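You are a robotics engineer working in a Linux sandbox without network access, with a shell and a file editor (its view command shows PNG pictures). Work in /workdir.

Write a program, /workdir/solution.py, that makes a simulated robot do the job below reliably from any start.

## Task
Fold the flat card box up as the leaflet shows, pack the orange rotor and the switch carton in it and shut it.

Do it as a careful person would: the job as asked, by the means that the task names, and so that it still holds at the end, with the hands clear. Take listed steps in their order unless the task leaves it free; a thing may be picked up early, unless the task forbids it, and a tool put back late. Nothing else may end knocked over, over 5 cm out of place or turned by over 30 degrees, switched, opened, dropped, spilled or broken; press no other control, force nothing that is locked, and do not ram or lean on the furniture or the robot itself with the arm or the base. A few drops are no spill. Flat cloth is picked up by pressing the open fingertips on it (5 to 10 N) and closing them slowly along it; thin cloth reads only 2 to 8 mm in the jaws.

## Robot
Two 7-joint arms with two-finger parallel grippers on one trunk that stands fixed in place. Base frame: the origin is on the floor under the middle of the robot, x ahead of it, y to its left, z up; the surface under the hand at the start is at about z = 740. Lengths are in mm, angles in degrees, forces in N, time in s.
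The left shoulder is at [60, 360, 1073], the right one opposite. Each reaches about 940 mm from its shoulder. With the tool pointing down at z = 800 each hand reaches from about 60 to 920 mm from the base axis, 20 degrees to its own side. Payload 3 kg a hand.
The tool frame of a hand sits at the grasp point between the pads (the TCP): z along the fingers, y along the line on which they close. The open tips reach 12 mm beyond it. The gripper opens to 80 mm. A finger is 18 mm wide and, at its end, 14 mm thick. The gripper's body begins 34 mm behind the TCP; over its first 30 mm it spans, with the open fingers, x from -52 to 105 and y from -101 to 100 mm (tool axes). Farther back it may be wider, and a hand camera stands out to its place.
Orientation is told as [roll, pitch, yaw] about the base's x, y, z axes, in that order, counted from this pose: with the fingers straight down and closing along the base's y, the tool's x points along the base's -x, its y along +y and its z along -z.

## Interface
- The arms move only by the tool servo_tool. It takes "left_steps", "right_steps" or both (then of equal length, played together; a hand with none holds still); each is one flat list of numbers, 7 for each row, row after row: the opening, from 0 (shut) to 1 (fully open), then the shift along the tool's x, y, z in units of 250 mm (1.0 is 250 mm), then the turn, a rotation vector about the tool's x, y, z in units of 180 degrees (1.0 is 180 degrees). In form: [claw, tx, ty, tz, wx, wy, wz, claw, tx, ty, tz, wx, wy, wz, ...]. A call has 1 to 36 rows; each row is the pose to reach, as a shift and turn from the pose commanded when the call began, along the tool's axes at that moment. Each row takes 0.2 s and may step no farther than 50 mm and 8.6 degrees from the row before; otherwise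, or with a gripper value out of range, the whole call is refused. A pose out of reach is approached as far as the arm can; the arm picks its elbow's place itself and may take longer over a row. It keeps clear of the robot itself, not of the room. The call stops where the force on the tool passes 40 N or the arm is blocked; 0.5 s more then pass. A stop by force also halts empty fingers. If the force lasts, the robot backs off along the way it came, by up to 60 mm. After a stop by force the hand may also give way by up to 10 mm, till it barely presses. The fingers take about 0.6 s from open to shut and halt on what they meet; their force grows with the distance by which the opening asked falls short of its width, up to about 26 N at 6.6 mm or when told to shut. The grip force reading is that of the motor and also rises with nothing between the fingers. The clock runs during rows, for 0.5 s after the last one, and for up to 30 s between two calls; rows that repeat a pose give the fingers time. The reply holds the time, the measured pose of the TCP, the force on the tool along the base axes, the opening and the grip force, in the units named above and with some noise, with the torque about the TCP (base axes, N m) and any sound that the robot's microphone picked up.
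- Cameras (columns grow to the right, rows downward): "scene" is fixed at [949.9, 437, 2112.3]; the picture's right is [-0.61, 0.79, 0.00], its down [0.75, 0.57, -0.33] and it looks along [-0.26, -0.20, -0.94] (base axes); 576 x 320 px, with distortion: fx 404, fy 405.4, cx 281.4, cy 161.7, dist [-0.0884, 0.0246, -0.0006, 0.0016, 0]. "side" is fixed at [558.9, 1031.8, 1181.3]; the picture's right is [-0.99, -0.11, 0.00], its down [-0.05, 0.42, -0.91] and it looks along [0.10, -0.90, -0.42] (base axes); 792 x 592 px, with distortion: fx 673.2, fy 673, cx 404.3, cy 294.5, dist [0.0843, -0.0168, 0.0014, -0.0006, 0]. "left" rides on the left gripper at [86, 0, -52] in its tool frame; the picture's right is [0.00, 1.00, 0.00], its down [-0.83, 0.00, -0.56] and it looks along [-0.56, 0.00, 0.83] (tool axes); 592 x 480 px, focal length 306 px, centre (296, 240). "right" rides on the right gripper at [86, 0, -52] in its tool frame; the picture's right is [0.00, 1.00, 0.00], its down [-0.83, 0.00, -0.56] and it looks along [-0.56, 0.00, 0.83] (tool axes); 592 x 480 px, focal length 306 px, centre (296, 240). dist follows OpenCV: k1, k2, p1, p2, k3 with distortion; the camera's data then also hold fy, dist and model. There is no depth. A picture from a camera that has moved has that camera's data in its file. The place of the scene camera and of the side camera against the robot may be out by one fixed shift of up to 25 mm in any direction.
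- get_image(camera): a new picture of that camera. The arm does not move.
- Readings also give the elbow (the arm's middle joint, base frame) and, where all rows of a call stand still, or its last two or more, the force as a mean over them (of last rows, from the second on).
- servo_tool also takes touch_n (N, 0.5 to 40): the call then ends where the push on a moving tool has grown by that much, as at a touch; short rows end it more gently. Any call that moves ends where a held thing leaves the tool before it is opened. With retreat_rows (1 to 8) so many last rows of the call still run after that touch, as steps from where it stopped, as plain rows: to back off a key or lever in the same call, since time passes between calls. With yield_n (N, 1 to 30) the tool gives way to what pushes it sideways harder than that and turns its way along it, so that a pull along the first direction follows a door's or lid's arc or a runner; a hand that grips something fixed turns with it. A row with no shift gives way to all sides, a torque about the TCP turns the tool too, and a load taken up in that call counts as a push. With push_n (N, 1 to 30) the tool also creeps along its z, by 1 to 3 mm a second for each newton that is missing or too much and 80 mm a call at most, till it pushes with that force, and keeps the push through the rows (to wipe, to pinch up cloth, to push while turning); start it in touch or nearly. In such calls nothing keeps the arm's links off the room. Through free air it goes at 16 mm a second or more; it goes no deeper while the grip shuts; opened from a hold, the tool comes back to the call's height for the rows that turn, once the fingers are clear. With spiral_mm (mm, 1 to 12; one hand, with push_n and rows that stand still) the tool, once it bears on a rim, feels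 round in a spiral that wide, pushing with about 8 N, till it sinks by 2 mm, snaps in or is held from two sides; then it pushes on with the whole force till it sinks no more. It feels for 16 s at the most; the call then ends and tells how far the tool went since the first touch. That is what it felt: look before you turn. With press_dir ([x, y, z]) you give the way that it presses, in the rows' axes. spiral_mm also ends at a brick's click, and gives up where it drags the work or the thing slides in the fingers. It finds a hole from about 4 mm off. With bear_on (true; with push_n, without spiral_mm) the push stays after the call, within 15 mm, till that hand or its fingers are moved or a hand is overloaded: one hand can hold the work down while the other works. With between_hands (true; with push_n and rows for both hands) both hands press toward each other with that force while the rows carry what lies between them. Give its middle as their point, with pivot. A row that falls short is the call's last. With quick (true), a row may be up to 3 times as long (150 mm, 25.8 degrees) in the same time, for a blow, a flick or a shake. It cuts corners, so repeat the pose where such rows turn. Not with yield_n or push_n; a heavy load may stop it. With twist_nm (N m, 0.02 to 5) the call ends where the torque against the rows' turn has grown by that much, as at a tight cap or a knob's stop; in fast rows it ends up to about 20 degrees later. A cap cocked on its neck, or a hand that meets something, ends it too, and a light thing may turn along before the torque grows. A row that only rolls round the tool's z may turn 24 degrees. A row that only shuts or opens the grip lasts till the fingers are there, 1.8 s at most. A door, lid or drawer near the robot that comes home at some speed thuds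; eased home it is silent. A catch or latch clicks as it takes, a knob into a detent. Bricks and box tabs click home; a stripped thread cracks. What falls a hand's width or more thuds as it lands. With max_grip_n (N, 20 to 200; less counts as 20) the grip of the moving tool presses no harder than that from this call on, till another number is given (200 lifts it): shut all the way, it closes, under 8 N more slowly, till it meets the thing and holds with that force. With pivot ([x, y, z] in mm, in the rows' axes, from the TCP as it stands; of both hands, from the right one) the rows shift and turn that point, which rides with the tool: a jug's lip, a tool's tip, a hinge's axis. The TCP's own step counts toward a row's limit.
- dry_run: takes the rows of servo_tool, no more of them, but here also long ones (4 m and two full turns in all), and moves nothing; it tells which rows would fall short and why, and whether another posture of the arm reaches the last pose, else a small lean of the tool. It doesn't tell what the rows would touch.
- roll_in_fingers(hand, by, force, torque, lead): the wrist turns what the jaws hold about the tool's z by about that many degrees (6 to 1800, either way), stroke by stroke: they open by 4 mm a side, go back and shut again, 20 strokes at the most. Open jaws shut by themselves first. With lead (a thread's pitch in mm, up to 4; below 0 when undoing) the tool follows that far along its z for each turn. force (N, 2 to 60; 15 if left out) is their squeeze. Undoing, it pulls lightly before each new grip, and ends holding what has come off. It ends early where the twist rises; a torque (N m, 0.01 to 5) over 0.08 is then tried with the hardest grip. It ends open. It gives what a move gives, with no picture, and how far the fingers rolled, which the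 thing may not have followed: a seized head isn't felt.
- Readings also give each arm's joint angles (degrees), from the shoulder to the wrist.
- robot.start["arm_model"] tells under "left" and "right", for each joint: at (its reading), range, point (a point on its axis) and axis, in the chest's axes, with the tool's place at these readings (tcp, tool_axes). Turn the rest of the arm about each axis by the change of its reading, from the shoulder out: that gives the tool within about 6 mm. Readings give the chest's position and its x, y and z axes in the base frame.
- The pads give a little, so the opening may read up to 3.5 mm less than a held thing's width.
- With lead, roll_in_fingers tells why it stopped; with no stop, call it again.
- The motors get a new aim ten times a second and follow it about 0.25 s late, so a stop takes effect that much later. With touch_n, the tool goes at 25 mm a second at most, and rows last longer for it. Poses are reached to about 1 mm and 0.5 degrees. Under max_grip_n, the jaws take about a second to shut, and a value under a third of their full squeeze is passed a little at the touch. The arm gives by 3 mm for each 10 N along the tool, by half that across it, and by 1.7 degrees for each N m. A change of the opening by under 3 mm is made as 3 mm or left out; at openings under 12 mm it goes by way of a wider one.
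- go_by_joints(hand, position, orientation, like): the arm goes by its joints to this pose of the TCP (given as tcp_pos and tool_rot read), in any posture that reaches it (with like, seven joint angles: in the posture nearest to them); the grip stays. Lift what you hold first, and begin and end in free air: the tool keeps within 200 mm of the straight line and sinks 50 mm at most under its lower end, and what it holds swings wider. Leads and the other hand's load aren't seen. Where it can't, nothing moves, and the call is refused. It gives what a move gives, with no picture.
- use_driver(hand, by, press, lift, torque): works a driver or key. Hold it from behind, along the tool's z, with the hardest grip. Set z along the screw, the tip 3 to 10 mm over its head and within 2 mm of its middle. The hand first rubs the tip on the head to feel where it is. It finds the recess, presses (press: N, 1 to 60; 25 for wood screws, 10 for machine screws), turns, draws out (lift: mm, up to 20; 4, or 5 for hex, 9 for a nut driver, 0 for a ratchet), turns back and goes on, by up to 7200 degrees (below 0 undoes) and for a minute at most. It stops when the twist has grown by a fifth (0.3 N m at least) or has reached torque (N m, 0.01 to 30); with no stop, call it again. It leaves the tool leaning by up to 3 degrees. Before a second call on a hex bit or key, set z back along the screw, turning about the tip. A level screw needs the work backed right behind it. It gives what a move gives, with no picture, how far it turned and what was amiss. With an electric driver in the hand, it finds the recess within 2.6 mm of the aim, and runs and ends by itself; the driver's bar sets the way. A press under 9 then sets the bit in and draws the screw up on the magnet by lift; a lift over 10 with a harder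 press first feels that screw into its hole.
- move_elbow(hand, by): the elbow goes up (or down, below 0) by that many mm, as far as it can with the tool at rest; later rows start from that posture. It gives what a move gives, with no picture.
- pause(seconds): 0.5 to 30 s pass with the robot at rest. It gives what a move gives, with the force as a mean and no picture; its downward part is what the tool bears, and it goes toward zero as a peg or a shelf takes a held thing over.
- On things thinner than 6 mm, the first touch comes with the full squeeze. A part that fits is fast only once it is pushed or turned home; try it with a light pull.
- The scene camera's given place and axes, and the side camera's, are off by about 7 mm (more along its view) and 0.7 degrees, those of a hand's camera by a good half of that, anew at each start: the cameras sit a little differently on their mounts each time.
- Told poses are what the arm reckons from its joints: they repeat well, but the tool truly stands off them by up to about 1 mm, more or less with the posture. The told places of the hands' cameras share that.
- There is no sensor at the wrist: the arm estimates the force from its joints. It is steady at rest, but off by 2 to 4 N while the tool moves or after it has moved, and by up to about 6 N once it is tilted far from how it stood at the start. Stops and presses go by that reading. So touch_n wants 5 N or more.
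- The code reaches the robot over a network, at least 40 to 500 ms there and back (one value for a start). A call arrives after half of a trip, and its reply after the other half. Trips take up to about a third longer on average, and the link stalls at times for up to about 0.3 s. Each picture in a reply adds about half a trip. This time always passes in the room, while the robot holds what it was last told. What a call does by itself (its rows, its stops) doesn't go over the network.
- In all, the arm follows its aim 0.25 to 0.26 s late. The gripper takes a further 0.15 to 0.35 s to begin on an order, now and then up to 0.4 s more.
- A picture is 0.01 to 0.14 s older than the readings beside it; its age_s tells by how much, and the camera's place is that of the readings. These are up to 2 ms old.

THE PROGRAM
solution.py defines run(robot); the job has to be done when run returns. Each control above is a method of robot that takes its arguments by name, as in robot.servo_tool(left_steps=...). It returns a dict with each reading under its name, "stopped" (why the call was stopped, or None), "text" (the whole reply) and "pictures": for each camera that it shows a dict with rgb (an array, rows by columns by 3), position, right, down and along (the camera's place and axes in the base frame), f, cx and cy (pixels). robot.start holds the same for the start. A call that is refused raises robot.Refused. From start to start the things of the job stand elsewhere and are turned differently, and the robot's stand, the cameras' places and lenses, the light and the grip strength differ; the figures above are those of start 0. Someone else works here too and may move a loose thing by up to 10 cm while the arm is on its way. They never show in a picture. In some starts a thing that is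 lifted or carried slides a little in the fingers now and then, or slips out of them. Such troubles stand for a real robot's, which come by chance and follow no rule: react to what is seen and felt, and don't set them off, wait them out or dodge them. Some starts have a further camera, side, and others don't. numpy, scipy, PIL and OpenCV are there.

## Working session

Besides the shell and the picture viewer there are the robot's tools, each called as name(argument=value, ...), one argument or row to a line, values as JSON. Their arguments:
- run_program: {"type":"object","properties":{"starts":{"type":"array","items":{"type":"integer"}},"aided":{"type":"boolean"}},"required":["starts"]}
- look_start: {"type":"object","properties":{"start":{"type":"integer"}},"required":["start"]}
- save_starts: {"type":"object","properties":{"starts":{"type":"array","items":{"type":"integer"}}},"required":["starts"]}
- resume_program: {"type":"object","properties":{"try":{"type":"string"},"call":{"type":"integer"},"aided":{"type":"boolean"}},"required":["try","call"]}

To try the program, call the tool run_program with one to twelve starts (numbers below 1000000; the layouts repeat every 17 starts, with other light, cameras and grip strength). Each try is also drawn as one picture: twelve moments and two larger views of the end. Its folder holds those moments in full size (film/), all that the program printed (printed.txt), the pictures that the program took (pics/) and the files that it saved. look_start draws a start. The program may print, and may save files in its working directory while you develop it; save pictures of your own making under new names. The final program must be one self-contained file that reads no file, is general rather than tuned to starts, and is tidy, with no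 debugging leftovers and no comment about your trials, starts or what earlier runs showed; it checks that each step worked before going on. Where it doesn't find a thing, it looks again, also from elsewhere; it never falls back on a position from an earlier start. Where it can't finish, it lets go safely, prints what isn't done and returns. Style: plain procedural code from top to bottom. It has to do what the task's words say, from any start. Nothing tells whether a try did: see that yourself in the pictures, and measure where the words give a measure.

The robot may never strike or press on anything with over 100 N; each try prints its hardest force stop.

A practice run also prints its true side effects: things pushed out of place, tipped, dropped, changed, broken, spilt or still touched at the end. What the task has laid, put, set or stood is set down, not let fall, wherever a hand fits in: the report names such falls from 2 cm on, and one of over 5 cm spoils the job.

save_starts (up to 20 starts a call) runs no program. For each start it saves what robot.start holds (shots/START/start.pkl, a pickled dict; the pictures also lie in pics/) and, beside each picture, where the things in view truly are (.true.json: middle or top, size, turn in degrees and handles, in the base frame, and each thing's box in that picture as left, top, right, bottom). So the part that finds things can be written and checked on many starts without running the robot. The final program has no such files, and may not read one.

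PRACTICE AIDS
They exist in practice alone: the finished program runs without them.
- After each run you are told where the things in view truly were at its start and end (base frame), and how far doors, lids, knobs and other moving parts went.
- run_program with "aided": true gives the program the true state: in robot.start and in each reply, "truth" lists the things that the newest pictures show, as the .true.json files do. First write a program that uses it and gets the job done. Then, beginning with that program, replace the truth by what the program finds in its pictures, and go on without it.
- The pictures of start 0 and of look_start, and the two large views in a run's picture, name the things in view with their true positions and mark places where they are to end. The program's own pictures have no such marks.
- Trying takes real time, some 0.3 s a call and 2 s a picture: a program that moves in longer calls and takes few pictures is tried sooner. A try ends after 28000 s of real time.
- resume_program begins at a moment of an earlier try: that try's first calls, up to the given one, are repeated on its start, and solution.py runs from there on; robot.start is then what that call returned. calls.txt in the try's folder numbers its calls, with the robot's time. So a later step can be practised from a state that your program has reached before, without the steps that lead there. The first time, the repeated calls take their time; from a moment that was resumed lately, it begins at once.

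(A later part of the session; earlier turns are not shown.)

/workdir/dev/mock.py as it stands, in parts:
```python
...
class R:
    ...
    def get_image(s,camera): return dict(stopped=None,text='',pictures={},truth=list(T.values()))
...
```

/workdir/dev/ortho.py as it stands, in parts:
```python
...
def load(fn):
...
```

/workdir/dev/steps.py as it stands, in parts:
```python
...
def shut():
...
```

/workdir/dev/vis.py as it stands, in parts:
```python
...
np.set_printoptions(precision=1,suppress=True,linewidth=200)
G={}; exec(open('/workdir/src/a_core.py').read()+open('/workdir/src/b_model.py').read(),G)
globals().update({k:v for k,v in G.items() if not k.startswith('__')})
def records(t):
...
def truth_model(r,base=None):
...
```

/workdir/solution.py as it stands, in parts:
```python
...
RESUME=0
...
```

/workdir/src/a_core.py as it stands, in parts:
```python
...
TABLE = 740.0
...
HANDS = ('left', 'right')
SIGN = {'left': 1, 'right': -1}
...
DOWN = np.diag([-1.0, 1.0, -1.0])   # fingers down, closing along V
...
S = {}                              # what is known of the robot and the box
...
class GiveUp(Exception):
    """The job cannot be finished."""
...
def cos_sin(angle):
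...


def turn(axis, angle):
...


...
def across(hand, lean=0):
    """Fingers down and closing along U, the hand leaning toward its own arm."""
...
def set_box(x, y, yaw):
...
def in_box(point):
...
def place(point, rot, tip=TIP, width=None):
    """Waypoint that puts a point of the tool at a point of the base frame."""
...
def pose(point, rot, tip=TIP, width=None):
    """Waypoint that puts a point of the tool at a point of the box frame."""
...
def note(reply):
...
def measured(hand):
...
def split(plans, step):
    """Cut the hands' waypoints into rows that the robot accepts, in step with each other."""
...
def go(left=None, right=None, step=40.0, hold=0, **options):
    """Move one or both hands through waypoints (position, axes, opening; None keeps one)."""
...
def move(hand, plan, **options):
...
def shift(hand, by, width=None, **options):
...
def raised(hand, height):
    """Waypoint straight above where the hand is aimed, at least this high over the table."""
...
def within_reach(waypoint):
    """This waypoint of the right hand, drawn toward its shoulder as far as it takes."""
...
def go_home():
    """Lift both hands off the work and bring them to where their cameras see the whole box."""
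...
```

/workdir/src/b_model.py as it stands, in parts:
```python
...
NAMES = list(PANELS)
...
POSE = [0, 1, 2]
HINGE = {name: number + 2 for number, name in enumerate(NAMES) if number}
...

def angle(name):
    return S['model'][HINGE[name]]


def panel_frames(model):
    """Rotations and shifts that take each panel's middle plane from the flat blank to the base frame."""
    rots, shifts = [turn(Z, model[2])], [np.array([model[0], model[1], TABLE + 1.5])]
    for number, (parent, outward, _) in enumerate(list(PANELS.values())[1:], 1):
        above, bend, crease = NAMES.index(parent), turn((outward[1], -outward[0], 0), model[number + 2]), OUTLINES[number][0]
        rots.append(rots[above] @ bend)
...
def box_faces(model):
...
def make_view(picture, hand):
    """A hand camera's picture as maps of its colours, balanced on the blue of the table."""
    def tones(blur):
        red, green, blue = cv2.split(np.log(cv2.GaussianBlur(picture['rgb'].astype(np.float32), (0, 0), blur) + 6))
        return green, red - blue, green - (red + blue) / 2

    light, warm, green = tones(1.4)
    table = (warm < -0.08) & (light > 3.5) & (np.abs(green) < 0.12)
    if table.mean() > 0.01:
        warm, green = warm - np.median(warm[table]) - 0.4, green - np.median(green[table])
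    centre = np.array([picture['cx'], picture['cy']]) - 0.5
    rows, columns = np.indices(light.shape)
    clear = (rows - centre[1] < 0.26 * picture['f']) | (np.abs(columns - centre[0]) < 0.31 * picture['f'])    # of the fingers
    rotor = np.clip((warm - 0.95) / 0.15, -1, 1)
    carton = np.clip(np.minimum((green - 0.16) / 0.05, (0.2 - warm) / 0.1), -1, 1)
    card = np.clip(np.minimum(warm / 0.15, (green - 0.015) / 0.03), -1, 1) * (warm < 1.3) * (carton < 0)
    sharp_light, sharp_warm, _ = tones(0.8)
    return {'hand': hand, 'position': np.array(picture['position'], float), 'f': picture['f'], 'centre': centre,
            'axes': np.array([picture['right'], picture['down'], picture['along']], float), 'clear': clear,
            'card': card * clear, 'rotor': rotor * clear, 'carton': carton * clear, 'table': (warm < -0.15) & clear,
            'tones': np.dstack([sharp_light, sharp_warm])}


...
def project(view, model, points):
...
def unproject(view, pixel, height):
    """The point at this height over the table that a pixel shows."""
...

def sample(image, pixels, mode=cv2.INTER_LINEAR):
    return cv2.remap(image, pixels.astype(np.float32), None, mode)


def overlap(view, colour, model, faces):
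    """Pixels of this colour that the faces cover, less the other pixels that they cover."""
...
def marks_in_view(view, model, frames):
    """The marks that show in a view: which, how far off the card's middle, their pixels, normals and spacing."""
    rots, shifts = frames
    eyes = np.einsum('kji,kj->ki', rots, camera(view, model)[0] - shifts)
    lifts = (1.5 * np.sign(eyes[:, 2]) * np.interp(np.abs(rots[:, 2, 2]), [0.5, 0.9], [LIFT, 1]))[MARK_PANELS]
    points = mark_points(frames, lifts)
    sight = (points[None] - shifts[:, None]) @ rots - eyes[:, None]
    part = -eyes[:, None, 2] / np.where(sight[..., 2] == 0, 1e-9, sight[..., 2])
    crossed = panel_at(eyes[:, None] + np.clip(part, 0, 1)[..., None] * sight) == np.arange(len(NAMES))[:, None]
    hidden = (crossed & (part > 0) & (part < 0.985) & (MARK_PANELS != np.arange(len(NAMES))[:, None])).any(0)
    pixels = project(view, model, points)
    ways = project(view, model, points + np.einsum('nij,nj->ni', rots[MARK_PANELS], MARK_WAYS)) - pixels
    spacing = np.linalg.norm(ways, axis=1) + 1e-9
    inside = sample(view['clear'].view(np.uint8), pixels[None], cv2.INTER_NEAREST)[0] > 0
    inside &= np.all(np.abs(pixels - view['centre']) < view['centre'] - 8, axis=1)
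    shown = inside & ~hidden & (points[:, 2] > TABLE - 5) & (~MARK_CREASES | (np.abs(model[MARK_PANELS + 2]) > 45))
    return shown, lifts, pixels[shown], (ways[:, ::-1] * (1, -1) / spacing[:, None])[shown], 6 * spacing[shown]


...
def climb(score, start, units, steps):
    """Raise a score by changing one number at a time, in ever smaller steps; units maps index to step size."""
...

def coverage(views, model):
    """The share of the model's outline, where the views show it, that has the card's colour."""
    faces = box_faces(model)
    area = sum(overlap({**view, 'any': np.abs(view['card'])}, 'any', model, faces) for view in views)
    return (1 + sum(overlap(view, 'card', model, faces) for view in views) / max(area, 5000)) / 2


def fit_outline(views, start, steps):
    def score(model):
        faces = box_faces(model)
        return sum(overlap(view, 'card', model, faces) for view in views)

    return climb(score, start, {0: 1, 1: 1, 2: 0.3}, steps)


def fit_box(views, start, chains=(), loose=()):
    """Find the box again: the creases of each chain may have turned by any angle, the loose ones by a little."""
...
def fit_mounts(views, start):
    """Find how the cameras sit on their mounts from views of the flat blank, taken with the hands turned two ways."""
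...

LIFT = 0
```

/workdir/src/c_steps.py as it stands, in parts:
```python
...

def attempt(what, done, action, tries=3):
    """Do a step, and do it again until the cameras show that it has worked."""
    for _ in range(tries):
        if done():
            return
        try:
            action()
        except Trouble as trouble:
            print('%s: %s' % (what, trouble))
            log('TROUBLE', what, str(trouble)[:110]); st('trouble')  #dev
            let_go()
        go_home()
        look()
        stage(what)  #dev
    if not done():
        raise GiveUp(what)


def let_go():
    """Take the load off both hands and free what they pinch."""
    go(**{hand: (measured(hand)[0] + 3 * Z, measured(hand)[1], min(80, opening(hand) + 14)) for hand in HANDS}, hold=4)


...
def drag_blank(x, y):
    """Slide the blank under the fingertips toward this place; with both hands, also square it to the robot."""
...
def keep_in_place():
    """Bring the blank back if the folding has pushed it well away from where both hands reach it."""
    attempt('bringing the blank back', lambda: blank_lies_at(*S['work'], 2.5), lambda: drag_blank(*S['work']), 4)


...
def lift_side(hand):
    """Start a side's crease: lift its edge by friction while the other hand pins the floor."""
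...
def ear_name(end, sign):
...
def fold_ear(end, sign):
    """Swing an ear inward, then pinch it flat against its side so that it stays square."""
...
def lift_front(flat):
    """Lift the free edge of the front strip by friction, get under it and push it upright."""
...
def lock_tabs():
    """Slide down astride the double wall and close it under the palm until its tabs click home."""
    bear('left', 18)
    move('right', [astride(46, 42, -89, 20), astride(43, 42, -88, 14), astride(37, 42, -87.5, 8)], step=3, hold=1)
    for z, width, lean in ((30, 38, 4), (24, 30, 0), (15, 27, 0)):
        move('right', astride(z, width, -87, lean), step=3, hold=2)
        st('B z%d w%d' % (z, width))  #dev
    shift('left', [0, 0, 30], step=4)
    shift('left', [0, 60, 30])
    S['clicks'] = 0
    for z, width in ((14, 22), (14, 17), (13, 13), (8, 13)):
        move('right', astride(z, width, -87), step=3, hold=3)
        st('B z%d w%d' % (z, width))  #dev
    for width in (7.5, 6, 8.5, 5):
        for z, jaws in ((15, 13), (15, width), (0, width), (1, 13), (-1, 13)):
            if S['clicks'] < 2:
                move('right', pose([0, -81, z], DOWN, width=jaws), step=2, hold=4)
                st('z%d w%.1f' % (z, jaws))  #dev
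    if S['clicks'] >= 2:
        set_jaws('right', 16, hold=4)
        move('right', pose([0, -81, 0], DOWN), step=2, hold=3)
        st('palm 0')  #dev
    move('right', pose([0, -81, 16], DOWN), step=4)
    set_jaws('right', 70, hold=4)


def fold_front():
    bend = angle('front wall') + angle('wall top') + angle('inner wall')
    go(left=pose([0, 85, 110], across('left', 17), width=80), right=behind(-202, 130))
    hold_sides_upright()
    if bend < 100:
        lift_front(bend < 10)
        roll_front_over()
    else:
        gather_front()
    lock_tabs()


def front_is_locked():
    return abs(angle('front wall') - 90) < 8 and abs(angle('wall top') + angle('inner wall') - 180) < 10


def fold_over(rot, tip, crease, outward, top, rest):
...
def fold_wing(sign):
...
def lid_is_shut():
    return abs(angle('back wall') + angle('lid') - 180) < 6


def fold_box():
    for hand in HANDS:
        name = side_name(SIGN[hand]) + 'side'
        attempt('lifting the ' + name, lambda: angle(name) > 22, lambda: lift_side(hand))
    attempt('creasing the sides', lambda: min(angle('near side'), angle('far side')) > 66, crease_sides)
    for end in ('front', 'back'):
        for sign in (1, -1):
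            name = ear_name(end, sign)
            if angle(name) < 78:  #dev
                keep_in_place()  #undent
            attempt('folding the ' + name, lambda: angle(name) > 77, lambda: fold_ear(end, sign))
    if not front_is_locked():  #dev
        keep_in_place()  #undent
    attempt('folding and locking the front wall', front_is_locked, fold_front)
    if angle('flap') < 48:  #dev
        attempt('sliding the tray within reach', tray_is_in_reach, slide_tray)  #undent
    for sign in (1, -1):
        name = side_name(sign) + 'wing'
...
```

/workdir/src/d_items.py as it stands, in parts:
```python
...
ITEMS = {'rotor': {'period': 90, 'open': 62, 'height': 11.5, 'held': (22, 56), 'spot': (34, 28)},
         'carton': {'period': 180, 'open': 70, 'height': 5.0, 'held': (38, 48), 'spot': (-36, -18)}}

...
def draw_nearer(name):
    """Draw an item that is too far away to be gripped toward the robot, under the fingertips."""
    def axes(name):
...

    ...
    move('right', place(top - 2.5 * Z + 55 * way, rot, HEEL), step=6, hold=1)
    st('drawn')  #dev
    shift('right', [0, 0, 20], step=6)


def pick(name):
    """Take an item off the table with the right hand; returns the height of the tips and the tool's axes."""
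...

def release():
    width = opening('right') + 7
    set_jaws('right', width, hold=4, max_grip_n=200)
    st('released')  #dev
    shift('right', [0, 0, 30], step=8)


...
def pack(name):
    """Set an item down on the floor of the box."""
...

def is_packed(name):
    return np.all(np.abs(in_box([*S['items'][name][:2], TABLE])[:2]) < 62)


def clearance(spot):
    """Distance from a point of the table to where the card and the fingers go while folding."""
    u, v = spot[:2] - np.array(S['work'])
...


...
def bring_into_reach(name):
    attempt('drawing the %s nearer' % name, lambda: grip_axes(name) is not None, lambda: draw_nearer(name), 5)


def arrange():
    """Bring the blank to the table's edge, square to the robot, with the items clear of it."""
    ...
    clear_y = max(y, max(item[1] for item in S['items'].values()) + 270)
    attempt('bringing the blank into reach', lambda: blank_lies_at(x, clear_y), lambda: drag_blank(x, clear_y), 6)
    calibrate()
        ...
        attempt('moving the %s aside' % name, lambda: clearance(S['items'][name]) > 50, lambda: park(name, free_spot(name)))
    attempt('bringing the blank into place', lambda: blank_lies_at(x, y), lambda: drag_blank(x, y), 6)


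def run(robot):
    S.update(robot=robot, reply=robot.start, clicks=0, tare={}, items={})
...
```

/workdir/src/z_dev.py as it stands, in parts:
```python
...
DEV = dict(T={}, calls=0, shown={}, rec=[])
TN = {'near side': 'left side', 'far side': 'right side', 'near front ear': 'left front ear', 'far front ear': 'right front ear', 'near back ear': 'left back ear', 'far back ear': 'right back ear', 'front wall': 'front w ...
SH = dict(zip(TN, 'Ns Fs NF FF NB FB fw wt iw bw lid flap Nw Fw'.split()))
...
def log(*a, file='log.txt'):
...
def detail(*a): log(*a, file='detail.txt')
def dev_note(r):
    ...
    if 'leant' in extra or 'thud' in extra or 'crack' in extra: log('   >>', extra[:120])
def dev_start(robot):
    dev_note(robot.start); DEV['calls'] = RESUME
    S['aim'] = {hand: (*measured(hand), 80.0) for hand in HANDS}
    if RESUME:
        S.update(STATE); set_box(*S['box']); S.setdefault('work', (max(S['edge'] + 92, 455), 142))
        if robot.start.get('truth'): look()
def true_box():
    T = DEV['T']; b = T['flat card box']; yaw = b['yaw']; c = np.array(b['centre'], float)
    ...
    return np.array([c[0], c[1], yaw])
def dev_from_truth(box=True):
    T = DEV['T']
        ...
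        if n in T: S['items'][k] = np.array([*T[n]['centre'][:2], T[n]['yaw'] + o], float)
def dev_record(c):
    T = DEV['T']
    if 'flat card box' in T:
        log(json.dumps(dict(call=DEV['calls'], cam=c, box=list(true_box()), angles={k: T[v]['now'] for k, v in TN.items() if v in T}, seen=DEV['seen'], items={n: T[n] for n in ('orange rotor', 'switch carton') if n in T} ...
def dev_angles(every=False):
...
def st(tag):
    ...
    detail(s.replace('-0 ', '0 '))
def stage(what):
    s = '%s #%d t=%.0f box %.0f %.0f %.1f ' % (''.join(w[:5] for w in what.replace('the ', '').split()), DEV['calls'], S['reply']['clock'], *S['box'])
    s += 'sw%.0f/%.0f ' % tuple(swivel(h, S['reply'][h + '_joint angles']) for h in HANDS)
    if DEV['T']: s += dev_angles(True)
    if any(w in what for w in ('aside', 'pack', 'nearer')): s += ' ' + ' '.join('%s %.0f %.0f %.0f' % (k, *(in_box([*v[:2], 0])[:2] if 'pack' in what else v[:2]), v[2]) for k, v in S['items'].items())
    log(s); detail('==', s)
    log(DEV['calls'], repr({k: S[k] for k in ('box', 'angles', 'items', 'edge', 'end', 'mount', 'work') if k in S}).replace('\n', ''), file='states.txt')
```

View /workdir/dev/m.png

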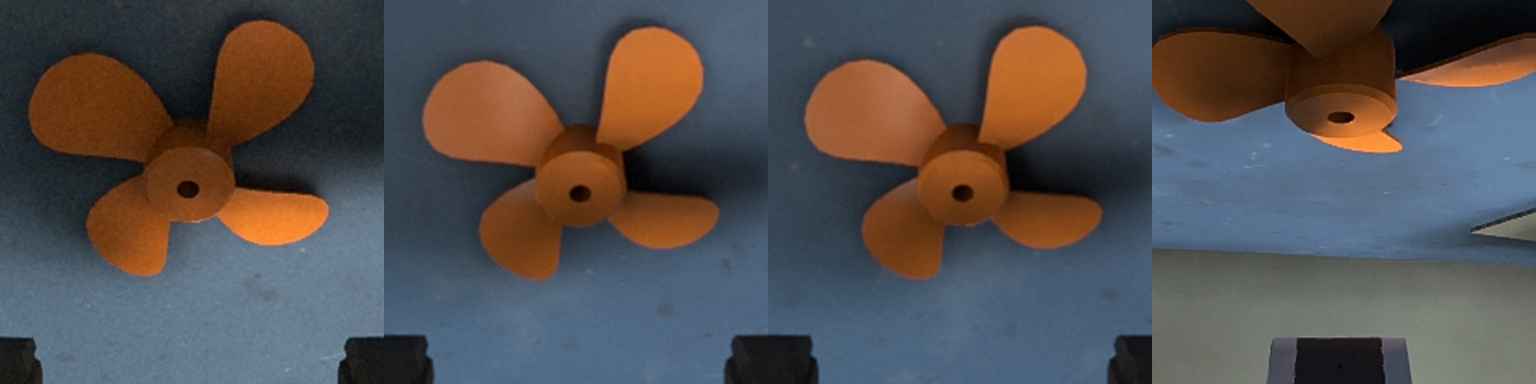

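```bash
cd /workdir; python3 - <<'E'
p='src/b_model.py'; s=open(p).read()
s=s.replace("[LIFT, 1]","[0, 1]").replace("\nLIFT = 0\n","")
s=s.replace("    rotor = np.clip((warm - 0.95) / 0.15, -1, 1)\n","    rotor = np.clip(np.minimum((warm - 1.1) / 0.15, (green + 0.15) / 0.05), -1, 1)\n")
s=s.replace("    carton = np.clip(np.minimum((green - 0.16) / 0.05, (0.2 - warm) / 0.1), -1, 1)\n","    carton = np.clip(np.minimum((green - 0.2) / 0.05, (0.2 - warm) / 0.1), -1, 1)\n    carton = cv2.morphologyEx(carton, cv2.MORPH_CLOSE, np.ones((9, 9), np.uint8))\n")
s=s.replace('''def coverage(views, model):
    """The share of the model's outline, where the views show it, that has the card's colour."""
    faces = box_faces(model)
    area = sum(overlap({**view, 'any': np.abs(view['card'])}, 'any', model, faces) for view in views)
    return (1 + sum(overlap(view, 'card', model, faces) for view in views) / max(area, 5000)) / 2


def fit_outline(views, start, steps):
    def score(model):
        faces = box_faces(model)
        return sum(overlap(view, 'card', model, faces) for view in views)

    return climb(score, start, {0: 1, 1: 1, 2: 0.3}, steps)
''','''def box_overlap(views, model, colour='card'):
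    faces = box_faces(model)
    return sum(overlap(view, colour, model, faces) for view in views)


def box_shows(views, model):
    """Whether the model's outline is in view and is mostly filled with card."""
    return box_overlap(views, model) > 0.45 * max(box_overlap(views, model, 'clear'), 12000)


def fit_outline(views, start, steps):
    return climb(lambda model: box_overlap(views, model), start, {0: 1, 1: 1, 2: 0.3}, steps)


def search_box(views, start):
    """Find the box, folded as far as it is, anywhere on the table."""
    seeds = [np.r_[seed, start[3:]] for seed in itertools.product(range(450, 851, 80), range(-200, 441, 80), range(-180, 180, 30))]
    seeds.sort(key=lambda model: -box_overlap(views, model))
    return max((fit_outline(views, seed, (32, 16, 8, 4, 2)) for seed in seeds[:12]), key=lambda model: box_overlap(views, model))
''')
s=s.replace("'clear': clear,\n","'clear': np.float32(clear),\n").replace("'table': (warm < -0.15) & clear","'table': np.float32((warm < -0.15) & clear)")
s=s.replace("sample(view['clear'].view(np.uint8), pixels[None], cv2.INTER_NEAREST)[0] > 0","sample(view['clear'], pixels[None])[0] > 0.5")
s=s.replace('''def sample(image, pixels, mode=cv2.INTER_LINEAR):
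    return cv2.remap(image, pixels.astype(np.float32), None, mode)''','''def sample(image, pixels):
    return cv2.remap(image, pixels.astype(np.float32), None, cv2.INTER_LINEAR)''')
s+='''

def item_faces(name, spot):
    """Flat faces that make up an item lying at (x, y, yaw); the jaws close across its yaw."""
    if name == 'carton':
        rim = np.array([(42.5, 22.5, 0), (-42.5, 22.5, 0), (-42.5, -22.5, 0), (42.5, -22.5, 0)])
        faces = [rim + 18 * Z] + [np.array([a, b, b + 18 * Z, a + 18 * Z]) for a, b in zip(rim, np.roll(rim, 1, 0))]
    else:
        c, s = cos_sin(np.arange(0, 360, 20))
        chord = 15 * s * (1 + 0.45 * c)
        blade = np.c_[32 + 17.5 * c, 6 + 0.97 * chord, 6 + 0.24 * chord]
        faces = [np.c_[14 * c, 14 * s, 0 * c + z] for z in (0, 6, 12, 19)] + [blade @ turn(Z, a).T for a in (45, 135, 225, 315)]
    return [face @ turn(Z, spot[2]).T + (spot[0], spot[1], TABLE) for face in faces]


def spot_item(name, views):
    """The (x, y, yaw) of an item that shows whole in one of the views, or None."""
    model, found = S['model'], []
    for view in views:
        def score(spot):
            return overlap(view, name, model, item_faces(name, spot))

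        _, _, stats, centres = cv2.connectedComponentsWithStats(np.uint8(view[name] > 0))
        for blob in 1 + np.argsort(-stats[1:, cv2.CC_STAT_AREA])[:3]:
            x, y, _ = unproject(view, centres[blob], 10)
            if stats[blob, cv2.CC_STAT_AREA] < 100 or not (300 < x < 1050 and abs(y) < 700):
                continue
            seed = max((np.array([x, y, yaw]) for yaw in range(0, 180, 15)), key=score)
            spot = climb(score, seed, {0: 1, 1: 1, 2: 2}, (8, 4, 2, 1, 0.5))
            faces = item_faces(name, spot)
            area = max(overlap(view, 'clear', model, faces), stats[blob, cv2.CC_STAT_AREA])
            in_view = sample(view['clear'], project(view, model, np.vstack(faces))[None]).mean()
            if score(spot) > 0.35 * area and in_view > 0.7:
                found.append((score(spot), spot))
    return max(found, key=lambda entry: entry[0])[1] if found else None


def map_table(views):
    """Note where the table's near edge is, and how far each place on it is from an edge or an obstacle."""
    x, y = np.meshgrid(np.arange(200, 1100, 4), np.arange(-600, 700, 4), indexing='ij')
    points = np.dstack([x, y, 0 * x + TABLE])
    table = np.uint8(sum(sample(view['table'], project(view, S['model'], points)) for view in views) > 0.5)
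    table = cv2.morphologyEx(table, cv2.MORPH_OPEN, np.ones((3, 3), np.uint8))
    _, parts, stats, _ = cv2.connectedComponentsWithStats(table)
    table = np.uint8((parts > 0) & (stats[parts, cv2.CC_STAT_AREA] > 1500))
    for face in box_faces(S['model']) + [face for name, spot in S['items'].items() for face in item_faces(name, spot)]:
        cv2.fillPoly(table, [np.int32((face[:, 1::-1] - (-600, 200)) / 4)], 1)
    table = cv2.morphologyEx(table, cv2.MORPH_CLOSE, np.ones((9, 9), np.uint8))
    S['edge'] = 200 + 4 * np.median(table[:, 130:240].argmax(0))
    S['margins'] = 4 * cv2.distanceTransform(table, cv2.DIST_L2, 5)


def table_margin(spot):
    return S['margins'][int(spot[0] - 200) // 4, int(spot[1] + 600) // 4]
'''
open(p,'w').write(s)
open('src/b_vision.py','w').write('''
# ---------------------------------------------------------------- looking

def take_view(hand):
    picture = note(S['robot'].get_image(camera=hand))['pictures'][hand]
    dev_record(hand)  #dev
    return make_view(picture, hand)


def adopt(model):
    S['model'] = model
    set_box(*model[POSE])


def overviews():
    """Yield both hands' views of the table from high up, from one place after another."""
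    for x, left, right in ((500, 260, -120), (600, 170, -260), (440, 380, -20)):
        go(**{hand: raised(hand, 290) for hand in HANDS})
        go(**{hand: place([x, y, TABLE + 310], turn(V, 10) @ DOWN, width=80) for hand, y in zip(HANDS, (left, right))}, hold=1)
        yield [take_view(hand) for hand in HANDS]


def leave_overview():
    x, y, _ = S['box']
    go(left=place([x - 40, max(y, 60) + 200, TABLE + 240], across('left')), right=place([520, -110, TABLE + 240], across('right')))


def find_box():
    """Search the whole table for the box; returns the views that show it."""
    for views in overviews():
        model = search_box(views, S['model'])
        if box_shows(views, model):
            adopt(model)
            return views
    raise GiveUp('finding the box')


def search_item(name):
    """Search the whole table for an item."""
    for views in overviews():
        spot = spot_item(name, views)
        if spot is not None:
            return spot
    raise GiveUp('finding the ' + name)


def find_item(name):
    """Find an item again with the right hand, which hovers where it last was."""
    spot = spot_item(name, [take_view('right')])
    if spot is None:
        move('right', within_reach(raised('right', 230)), hold=1)
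        spot = spot_item(name, [take_view('right')])
    if spot is None:
        spot = search_item(name)
        leave_overview()
        go_home()
    S['items'][name] = spot


def survey():
    """Find the blank, both items and the table's edges."""
    views = find_box()
    for name in ('rotor', 'carton'):
        spot = spot_item(name, views)
        S['items'][name] = search_item(name) if spot is None else spot
    map_table(views)
    stage('survey')  #dev
    leave_overview()


def look(chains=(), loose=()):
    """Bring the hands home and measure the box again; see fit_box for the arguments."""
    for _ in range(3):
        go_home()
        expected = np.r_[S['box'], S['model'][3:]]
        S['views'] = [take_view(hand) for hand in HANDS]
        model = fit_box(S['views'], expected, chains, loose)
        if not box_shows(S['views'], model):
            find_box()
            leave_overview()
            continue
        adopt(model)
        if np.all(np.abs(model - expected)[POSE] < (35, 35, 10)):
            return
    raise GiveUp('finding the box')


def calibrate():
    """Measure the hands' cameras against the flat blank; the folding wants it known to about a millimetre."""
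    for _ in range(3):
        look()
        before = S['model']
        go(left=pose([-55, 255, 200], DOWN), right=within_reach(pose([-55, -125, 200], DOWN)), hold=1)
        views = [take_view(hand) for hand in HANDS] + S['views']
        adopt(fit_mounts(views, before))
        if box_overlap(views, S['model']) > 0.88 * box_overlap(views, S['model'], 'clear'):
            stage('calib')  #dev
            return go_home()
        adopt(before)
    raise GiveUp('measuring the blank')
''')
p='src/c_steps.py'; s=open(p).read()
old=s[s.index("def attempt"):s.index("def let_go")]
new='''def attempt(what, done, action, chains=(), loose=(), tries=3):
    """Do a step, and do it again until the cameras show that it has worked; see fit_box for chains and loose."""
    for _ in range(tries):
        if done():
            return
        try:
            action()
        except Trouble as trouble:
            print('%s: %s' % (what, trouble))
            log('TROUBLE', what, str(trouble)[:90]); st('trouble')  #dev
            let_go()
        look(chains, loose)
        stage(what)  #dev
    if not done():
        raise GiveUp(what)


'''
s=s.replace(old,new)
s=s.replace('''def angle(name):
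    return S['angles'][name]


def side_name(sign):
    return 'far ' if sign > 0 else 'near '


''','')
s=s.replace("lambda: drag_blank(*S['work']), 4)","lambda: drag_blank(*S['work']), tries=4)")
s=s.replace('''def front_is_locked():
    return abs(angle('front wall') - 90) < 8 and abs(angle('wall top') + angle('inner wall') - 180) < 10
''','''def front_is_locked():
    """The double wall stands square, and its tabs were heard to click home."""
    return abs(angle('front wall') - 90) < 8 and abs(angle('wall top') + angle('inner wall') - 180) < 25 and S['clicks'] > 0
''')
s=s.replace("    S['clicks'] = 0\n    for z, width in ((14, 22)","    for z, width in ((14, 22)")
s=s.replace("    bend = angle('front wall') +","    S['clicks'] = 0\n    bend = angle('front wall') +")
s=s.replace("lift_front(bend < 10)","lift_front(bend < 14)")
s=s.replace('''    return abs(angle('back wall') + angle('lid') - 180) < 6
''','''    return abs(angle('back wall') - 90) < 8 and abs(angle('back wall') + angle('lid') - 180) < 5
''')
old=s[s.index("def fold_box"):]
new='''def fold_tray():
    sides = ('near side', 'far side')
    ears = tuple(ear_name(end, sign) for end in ('front', 'back') for sign in (1, -1))
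    front = ('front wall', 'wall top', 'inner wall')
    for hand in HANDS:
        name = side_name(SIGN[hand]) + 'side'
        attempt('lifting the ' + name, lambda: angle(name) > 18, lambda: lift_side(hand), [[name]])
    attempt('creasing the sides', lambda: min(map(angle, sides)) > 65, crease_sides, [[name] for name in sides])
    for end, sign in itertools.product(('front', 'back'), (1, -1)):
        name = ear_name(end, sign)
        keep_in_place()
        attempt('folding the ' + name, lambda: 76 < angle(name), lambda: fold_ear(end, sign), [[name]], sides)
    keep_in_place()
    attempt('folding and locking the front wall', front_is_locked, fold_front, [front], sides + ears)
    S['model'][[HINGE[name] for name in sides + ears + front]] = 89.5


def fold_lid():
    if angle('flap') < 44:  #dev
        attempt('sliding the tray within reach', tray_is_in_reach, slide_tray)  #undent
    for sign in (1, -1):
        name = side_name(sign) + 'wing'
        attempt('folding the ' + name, lambda: angle(name) > 83, lambda: fold_wing(sign), [[name]])
    if angle('back wall') < 16:  #dev
        attempt('folding the flap', lambda: angle('flap') > 44, fold_flap, [['flap']])  #undent
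    attempt('raising the back wall', lambda: angle('back wall') > 16, raise_back_wall, [['back wall']], ['lid', 'flap'])
'''
s=s.replace(old,new)
open(p,'w').write(s)

p='src/d_items.py'; s=open(p).read()
s=s.replace("'spot': (-36, -18)","'spot': (-42, -18)")
s=s.replace('''    st('drawn')  #dev
    shift('right', [0, 0, 20], step=6)
''','''    st('drawn')  #dev
    shift('right', [0, 0, 20], step=6)
    shift('right', [0, 0, 40], hold=1)
    find_item(name)
''')
s=s.replace('''    release()
    S['items'][name][:2] = spot
''','''    release()
    shift('right', [0, 0, 35], hold=1)
    find_item(name)
''')
old=s[s.index("def is_packed"):s.index("def clearance")]
new='''def is_packed(name):
    spot = spot_item(name, S['views'])
    return spot is not None and np.all(np.abs(in_box([*spot[:2], TABLE])[:2]) < 66)


'''
s=s.replace(old,new)
s=s.replace("lambda: draw_nearer(name), 5)","lambda: draw_nearer(name), tries=6)").replace("drag_blank(x, clear_y), 6)","drag_blank(x, clear_y), tries=6)").replace("drag_blank(x, y), 6)","drag_blank(x, y), tries=6)")
old=s[s.index("def run(robot)"):]
new='''def withdraw():
    """Let go of everything and lift both hands clear, as far as that can be done."""
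    for action in (let_go, lambda: go(**{hand: raised(hand, 190) for hand in HANDS}, step=20)):
        try:
            action()
        except (Trouble, S['robot'].Refused) as trouble:
            print('withdrawing: %s' % trouble)


def run(robot):
    S.update(robot=robot, reply=robot.start, clicks=0, tare={}, items={})
    S['aim'] = {hand: (*measured(hand), 80.0) for hand in HANDS}
    adopt(np.zeros(29))
    dev_start(robot)  #dev
    try:
        if not RESUME:  #dev
            survey()  #undent
            arrange()  #undent
        if angle('inner wall') != 89.5:  #dev
            fold_tray()  #undent
        fold_lid()
        for name in ('carton', 'rotor'):
            bring_into_reach(name)
            attempt('packing the ' + name, lambda: is_packed(name), lambda: pack(name), tries=4)
        attempt('shutting the lid', lid_is_shut, shut_lid, [['back wall', 'lid', 'flap']])
        print('The box is folded, packed and shut.')
    except (GiveUp, Trouble, robot.Refused) as reason:
        print('Not done: %s, and all that follows it.' % reason)
        log('GIVEUP', reason)  #dev
        withdraw()
'''
s=s.replace(old,new)
open(p,'w').write(s)

p='src/z_dev.py'; s=open(p).read()
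old=s[s.index("def dev_start"):s.index("def true_box")]
new='''def dev_start(robot):
    dev_note(robot.start); DEV['calls'] = RESUME
    if RESUME:
        S.update(STATE); adopt(S['model']); S['margins'] = np.full((225, 325), 99.); S['views'] = [take_view(h) for h in HANDS]
        if S['clicks'] and angle('front wall') > 82 and angle('wall top') + angle('inner wall') > 155:
            S['model'][[HINGE[n] for n in NAMES[1:] if 'side' in n or 'ear' in n.split() or n in ('front wall', 'wall top', 'inner wall')]] = 89.5
'''
s=s.replace(old,new)
old=s[s.index("def dev_from_truth"):s.index("def dev_record")]
s=s.replace(old,'')
s=s.replace("def dev_record(c):\n    T = DEV['T']\n","def dev_record(c):\n    T = DEV['T']\n    if c == 'left': S['fresh'] = set(DEV['seen'])\n")
old=s[s.index("def stage("):]
new='''def stage(what):
    s = '%s #%d t=%.0f box %.0f %.0f %.1f ' % (''.join(w[:5] for w in what.replace('the ', '').split()), DEV['calls'], S['reply']['clock'], *S['box'])
    T = DEV['T']
    if 'flat card box' in T: s += 'e %.1f %.1f %.1f ' % tuple(S['box'] - true_box())
    for k, v in TN.items():
        tr = T[v]['now'] if v in T else None
        if abs(angle(k) - DEV['shown'].get(('v', k), 0)) > 3.5 or tr is not None and abs(tr - DEV['shown'].get(('t', k), 0)) > 3.5:
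            DEV['shown']['v', k] = angle(k); DEV['shown']['t', k] = tr or 0; s += '%s=%.0f%s ' % (SH[k], angle(k), '' if tr is None else '/%.0f' % tr)
    if any(w in what for w in ('aside', 'nearer', 'survey')): s += ' '.join('%s %.0f %.0f %.0f' % (k, *v) for k, v in S['items'].items())
    if 'survey' in what: s += ' edge %.0f' % S['edge']
    if 'pack' in what:
        for k in S['items']:
            q = spot_item(k, S['views'])
            if q is not None: s += '%s %.0f %.0f %.0f ' % (k, *in_box([*q[:2], 0])[:2], q[2])
    log(s); detail('==', s)
    with np.printoptions(precision=4): log(DEV['calls'], repr({k: S[k] for k in ('model', 'items', 'edge', 'work', 'clicks') if k in S}).replace('\\n', ''), file='states.txt')
'''
s=s.replace(old,new)
open(p,'w').write(s)
s=open('mk').read().replace("parts=['a_core','b_'+kind,","parts=['a_core','b_model','b_vision',"); open('mk','w').write(s)
s=open('dev/vis.py').read(); open('dev/vis.py','w').write(s)
E
rm src/extra.py; mv src/b_truth.py dev/; ./mk vision
cat > /tmp/t5.py <<'E'
exec(open('/workdir/dev/vis.py').read())
LAY=eval(re.search(r'LAY = (.*)',open('src/z_dev.py').read()).group(1)); ims=[]
for t in ['061_start0','061_start2','061_start3','061_start5','061_start9','061_start14','058_start11']:
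    R=records(t); vs=[view(r) for r in R[1:3]]; t0=time.time(); S['model']=np.zeros(29); S['items']={}
    m=search_box(vs,S['model']); S['model']=m; out=''
    for n,k,o,per in (('rotor','orange rotor',45,90),('carton','switch carton',0,180)):
        q=spot_item(n,vs); T=R[2]['items'][k]
        if q is None: out+=' %s NONE'%n; continue
        S['items'][n]=q; d=q-[*T['centre'][:2],T['yaw']+o]; d[2]=(d[2]+per/2)%per-per/2; out+=' %s'%d
    map_table(vs); ims.append(np.uint8(np.clip(S['margins']*3+(S['margins']>0)*60,0,255))[::-1,::-1])
    print(t,m[:3]-R[2]['box'],box_shows(vs,m),out,S['edge'],min(LAY.items(),key=lambda kv:np.hypot(kv[0][0]-m[0],kv[0][1]-m[1]))[1],'%.1fs'%(time.time()-t0))
ims.append(ims[0]*0); cv2.imwrite('dev/m.png',np.vstack([np.hstack(ims[:4]),np.hstack(ims[4:])]))
import pickle
for t,n,r,m in pickle.load(open('/tmp/items.pkl','rb')):
    S['model']=m; q=spot_item(n,[view(r)]); k,o,per={'rotor':('orange rotor',45,90),'carton':('switch carton',0,180)}[n]; T=r['items'][k]
    if q is None: print(n[0],'NONE',r['file'],end='; '); continue
    d=q-[*T['centre'][:2],T['yaw']+o]; d[2]=(d[2]+per/2)%per-per/2; print(n[0],d,end='; ')
E
python3 /tmp/t5.py
```

```text
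061_start0 [-1.   0.2  1.2] True  rotor NONE [ 0.9  2.1 -1. ] 504.0 (468, -255) 1.5s
061_start2 [-0.4  3.4 -0.4] True  rotor NONE [ 1.8 -0.2  0. ] 452.0 (457, -250) 1.7s
061_start3 [-2.6  2.7  0.1] True  rotor NONE [-4.9 -1.2 -2. ] 500.0 (514, -196) 1.6s
061_start5 [4.3 1.1 1. ] True  rotor NONE [5.4 0.8 0. ] 504.0 (510, -289) 1.6s
061_start9 [ 1.  -3.3 -0.7] True  [-2.  -3.2 -2. ] [ 2.6 -2.5  0. ] 504.0 (503, -345) 1.6s
061_start14 [-1.2 -1.7  0.8] True  rotor NONE [8.7 3.6 1. ] 348.0 (360, -290) 1.6s
058_start11 [ 0.5  1.2 -0. ] True  rotor NONE [-0.8  1.2  0. ] 356.0 (350, -310) 1.5s
c [ 1.9 -0.5  0. ]; r [ 0.2 -0.2  0. ]; r [-0.4  1.6  0. ]; c [-0.3  0.9  0. ]; c [-0.1  0.1  0. ]; r [-0.7  1.   0. ]; r [-0.6 -0.1  2. ]; r [1.3 1.3 0. ]; c [ 1.6 -0.1  0. ]; r [-0.1  0.2  1. ]; r [ 0.1 -0.4  0. ]; r [0.4 1.1 1. ]; r [-0.5 -1.   1. ]; r [0.6 0.5 0. ]; c [ 0. -0. -1.]; c [-0.2  0.7  0. ]; r [-0.5  1.7  0. ]; c [-0.3 -0.1  0. ]; r [-0.9  1.3  0. ]; 
```

View /workdir/dev/m.png

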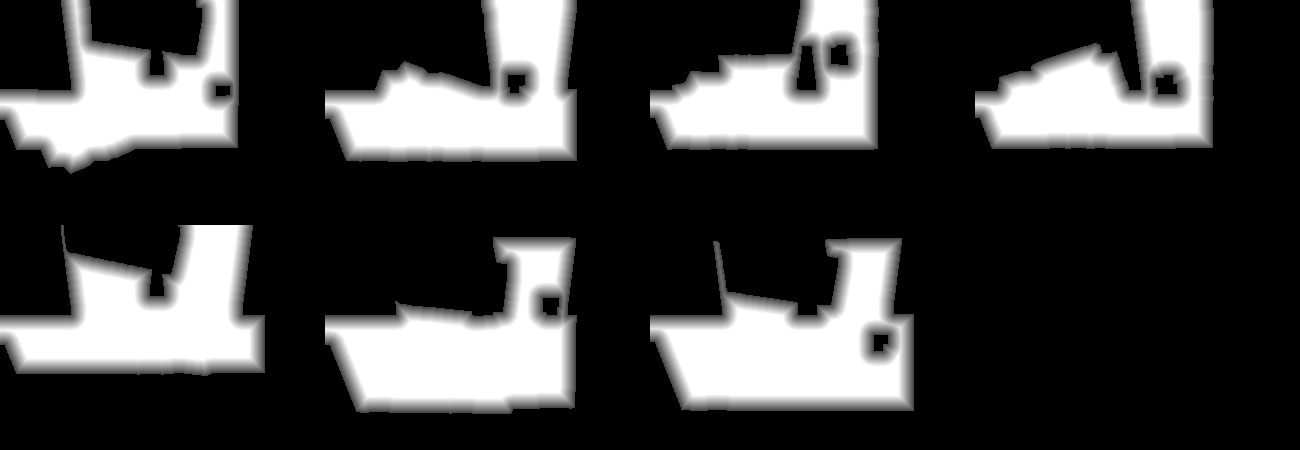

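```bash
cd /workdir; cat > /tmp/t6.py <<'E'
exec(open('/workdir/dev/vis.py').read())
np.set_printoptions(precision=2)
def tones(p):
    r,g,b=cv2.split(np.log(cv2.GaussianBlur(p['rgb'].astype('f4'),(0,0),1.4)+6)); w=r-b; e=g-(r+b)/2; t=(w<-.08)&(g>3.5)&(abs(e)<.12)
    return g,w-np.median(w[t])-.4,e-np.median(e[t]),(r-g)-np.median((r-g)[t])
def stats(v,faces,m):
    mask=np.zeros((480,592),'u1')
    for f in faces: cv2.fillPoly(mask,[np.int32(project(v,m,f))],1)
    k=cv2.erode(mask,np.ones((3,3)))*v['clear']>0; T=tones(v)
    return ' '.join(n+str(np.percentile(x[k],[3,50,97])) for n,x in zip('Lwer',T))
for t in ['061_start0','061_start2','061_start3','061_start5','061_start9','061_start14','058_start11']:
    R=records(t); r=R[2]; T=r['items']['orange rotor']; print(t,'R',stats(view(r),item_faces('rotor',[*T['centre'][:2],T['yaw']+45]),np.zeros(29)))
    rr=[r for r in R if r['stage'] in('foldibackears','foldifrontears','raisibackwall')]
    if rr: m=truth_model(rr[-1]); F=box_faces(m); print('     ears',stats(view(rr[-1]),[F[i] for i,n in enumerate(NAMES) if 'ear' in n.split()],m))
import pickle
for t,n,r,m in pickle.load(open('/tmp/items.pkl','rb'))[:10]:
    if n=='rotor': T=r['items']['orange rotor']; print(t,'H',stats(view(r),item_faces('rotor',[*T['centre'][:2],T['yaw']+45]),m))
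E
python3 /tmp/t6.py
```

```text
061_start0 R L[4.2  4.96 5.12] w[0.33 1.13 1.55] e[-0.06  0.05  0.19] r[0.43 0.71 0.87]
     ears L[3.71 4.13 4.83] w[0.24 0.5  0.68] e[0.   0.06 0.07] r[0.31 0.4  0.48]
061_start2 R L[4.24 4.96 5.06] w[0.65 1.3  1.64] e[-0.05  0.12  0.22] r[0.58 0.72 0.88]
     ears L[3.42 3.78 4.77] w[0.39 0.51 0.78] e[0.03 0.07 0.11] r[0.32 0.39 0.51]
061_start3 R L[4.18 5.   5.16] w[0.62 1.16 1.61] e[-0.05  0.14  0.25] r[0.48 0.62 0.86]
061_start5 R L[3.96 4.78 5.08] w[-0.04  1.14  1.56] e[-0.1   0.02  0.18] r[0.25 0.74 0.85]
     ears L[3.41 3.93 4.41] w[0.38 0.49 0.85] e[0.03 0.08 0.11] r[0.35 0.39 0.53]
061_start9 R L[4.21 4.94 5.03] w[0.87 1.34 1.69] e[-0.03  0.12  0.19] r[0.65 0.75 0.92]
     ears L[3.29 3.69 4.28] w[0.34 0.51 0.74] e[0.04 0.06 0.07] r[0.32 0.4  0.51]
061_start14 R L[4.03 4.63 4.74] w[0.72 1.31 1.64] e[-0.08  0.09  0.2 ] r[0.64 0.76 0.86]
     ears L[3.49 3.86 4.52] w[-0.14  0.61  0.77] e[-0.02  0.06  0.09] r[0.14 0.44 0.49]
058_start11 R L[4.26 4.8  4.91] w[0.59 1.16 1.6 ] e[-0.07  0.05  0.21] r[0.56 0.73 0.86]
     ears L[3.64 3.99 4.62] w[0.43 0.63 0.69] e[0.03 0.05 0.07] r[0.37 0.46 0.49]
061_start2 H L[3.33 4.11 4.92] w[0.83 1.44 1.75] e[-0.05  0.13  0.24] r[0.66 0.79 0.88]
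061_start5 H L[3.66 4.46 4.77] w[0.74 1.32 1.59] e[-0.07  0.09  0.17] r[0.64 0.77 0.88]
061_start5 H L[3.68 4.45 4.74] w[0.74 1.35 1.59] e[-0.07  0.1   0.17] r[0.64 0.77 0.88]
061_start9 H L[3.06 3.97 4.81] w[0.46 1.3  1.72] e[-0.07  0.08  0.17] r[0.52 0.78 0.91]
061_start9 H L[3.5  4.22 4.93] w[0.59 1.25 1.62] e[-0.08  0.06  0.18] r[0.59 0.77 0.93]
061_start9 H L[3.36 4.15 4.98] w[0.8  1.47 1.69] e[-0.05  0.14  0.21] r[0.66 0.81 0.88]
```

```bash
cd /workdir; ls; ls src dev runs | head -120; wc -l src/*.py; cat mk
```

```text
dev
mk
pics
runs
shots
solution.py
src
start0
dev:
D
L
arm.py
b_truth.py
chk.py
kin.py
lay.py
lib.py
m.png
m0.png
m1.png
mk
mock.py
mont.py
ortho.py
sides
steps.py
steps_055.py
summ.py
vis.py

runs:
002_start6
003_start0
004_start1
005_start1
006_start1
007_start1
008_start1
009_start1
010_start1
011_start1
012_start1
013_start1
014_start1
015_start1
016_start1
017_start1
018_start1
019_start1
020_start1
021_start1
022_start1
023_start1
024_start1
025_start1
026_start1
027_start1
028_start1
029_start1
030_start1
031_start1
032_start1
033_start1
034_start1
035_start1
036_start1
037_start1
038_start1
039_start1
040_start1
041_start1
042_start1
043_start1
044_start1
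045_start1
046_start1
047_start1
048_start1
049_start1
050_start1
051_start1
052_start1
053_start1
054_start1
055_start1
056_start11
056_start5
057_start11
057_start5
058_start11
058_start5
058_start9
059_start11
060_start0
060_start14
060_start3
060_start9
061_start0
061_start14
061_start2
061_start3
061_start5
061_start9
062_start0
062_start3
063_start0
063_start5

src:
a_core.py
b_model.py
b_vision.py
c_steps.py
d_items.py
z_dev.py
  240 src/a_core.py
  339 src/b_model.py
  100 src/b_vision.py
  461 src/c_steps.py
  184 src/d_items.py
   96 src/z_dev.py
 1420 total
#!/usr/bin/env python3
# mk truth|vision [run call]
import sys,glob,re
kind=sys.argv[1]
parts=['a_core','b_model','b_vision','c_steps','d_items']
s='\n'.join(open('/workdir/src/%s.py'%p).read() for p in parts)
if len(sys.argv)>2 and sys.argv[2]=='final':
    s='\n'.join(l[4:].replace('  #undent','') if l.endswith('#undent') else l for l in s.split('\n') if not l.endswith('#dev'))
else:
    s+=open('/workdir/src/z_dev.py').read()
    if len(sys.argv)>3:
        d=glob.glob('/workdir/runs/%s*'%sys.argv[2])[0]
        l=[l for l in open(d+'/states.txt') if l.startswith(sys.argv[3]+' ')][0]
        s+='\nfrom numpy import array\nRESUME=%s\nSTATE=%s'%(sys.argv[3],l.split(' ',1)[1])
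    else: s+='\nRESUME=0\n'
    import os
    if os.path.exists('/workdir/src/extra.py'): s+=open('/workdir/src/extra.py').read()
open('/workdir/solution.py','w').write(s)
compile(s,'s','exec')
```

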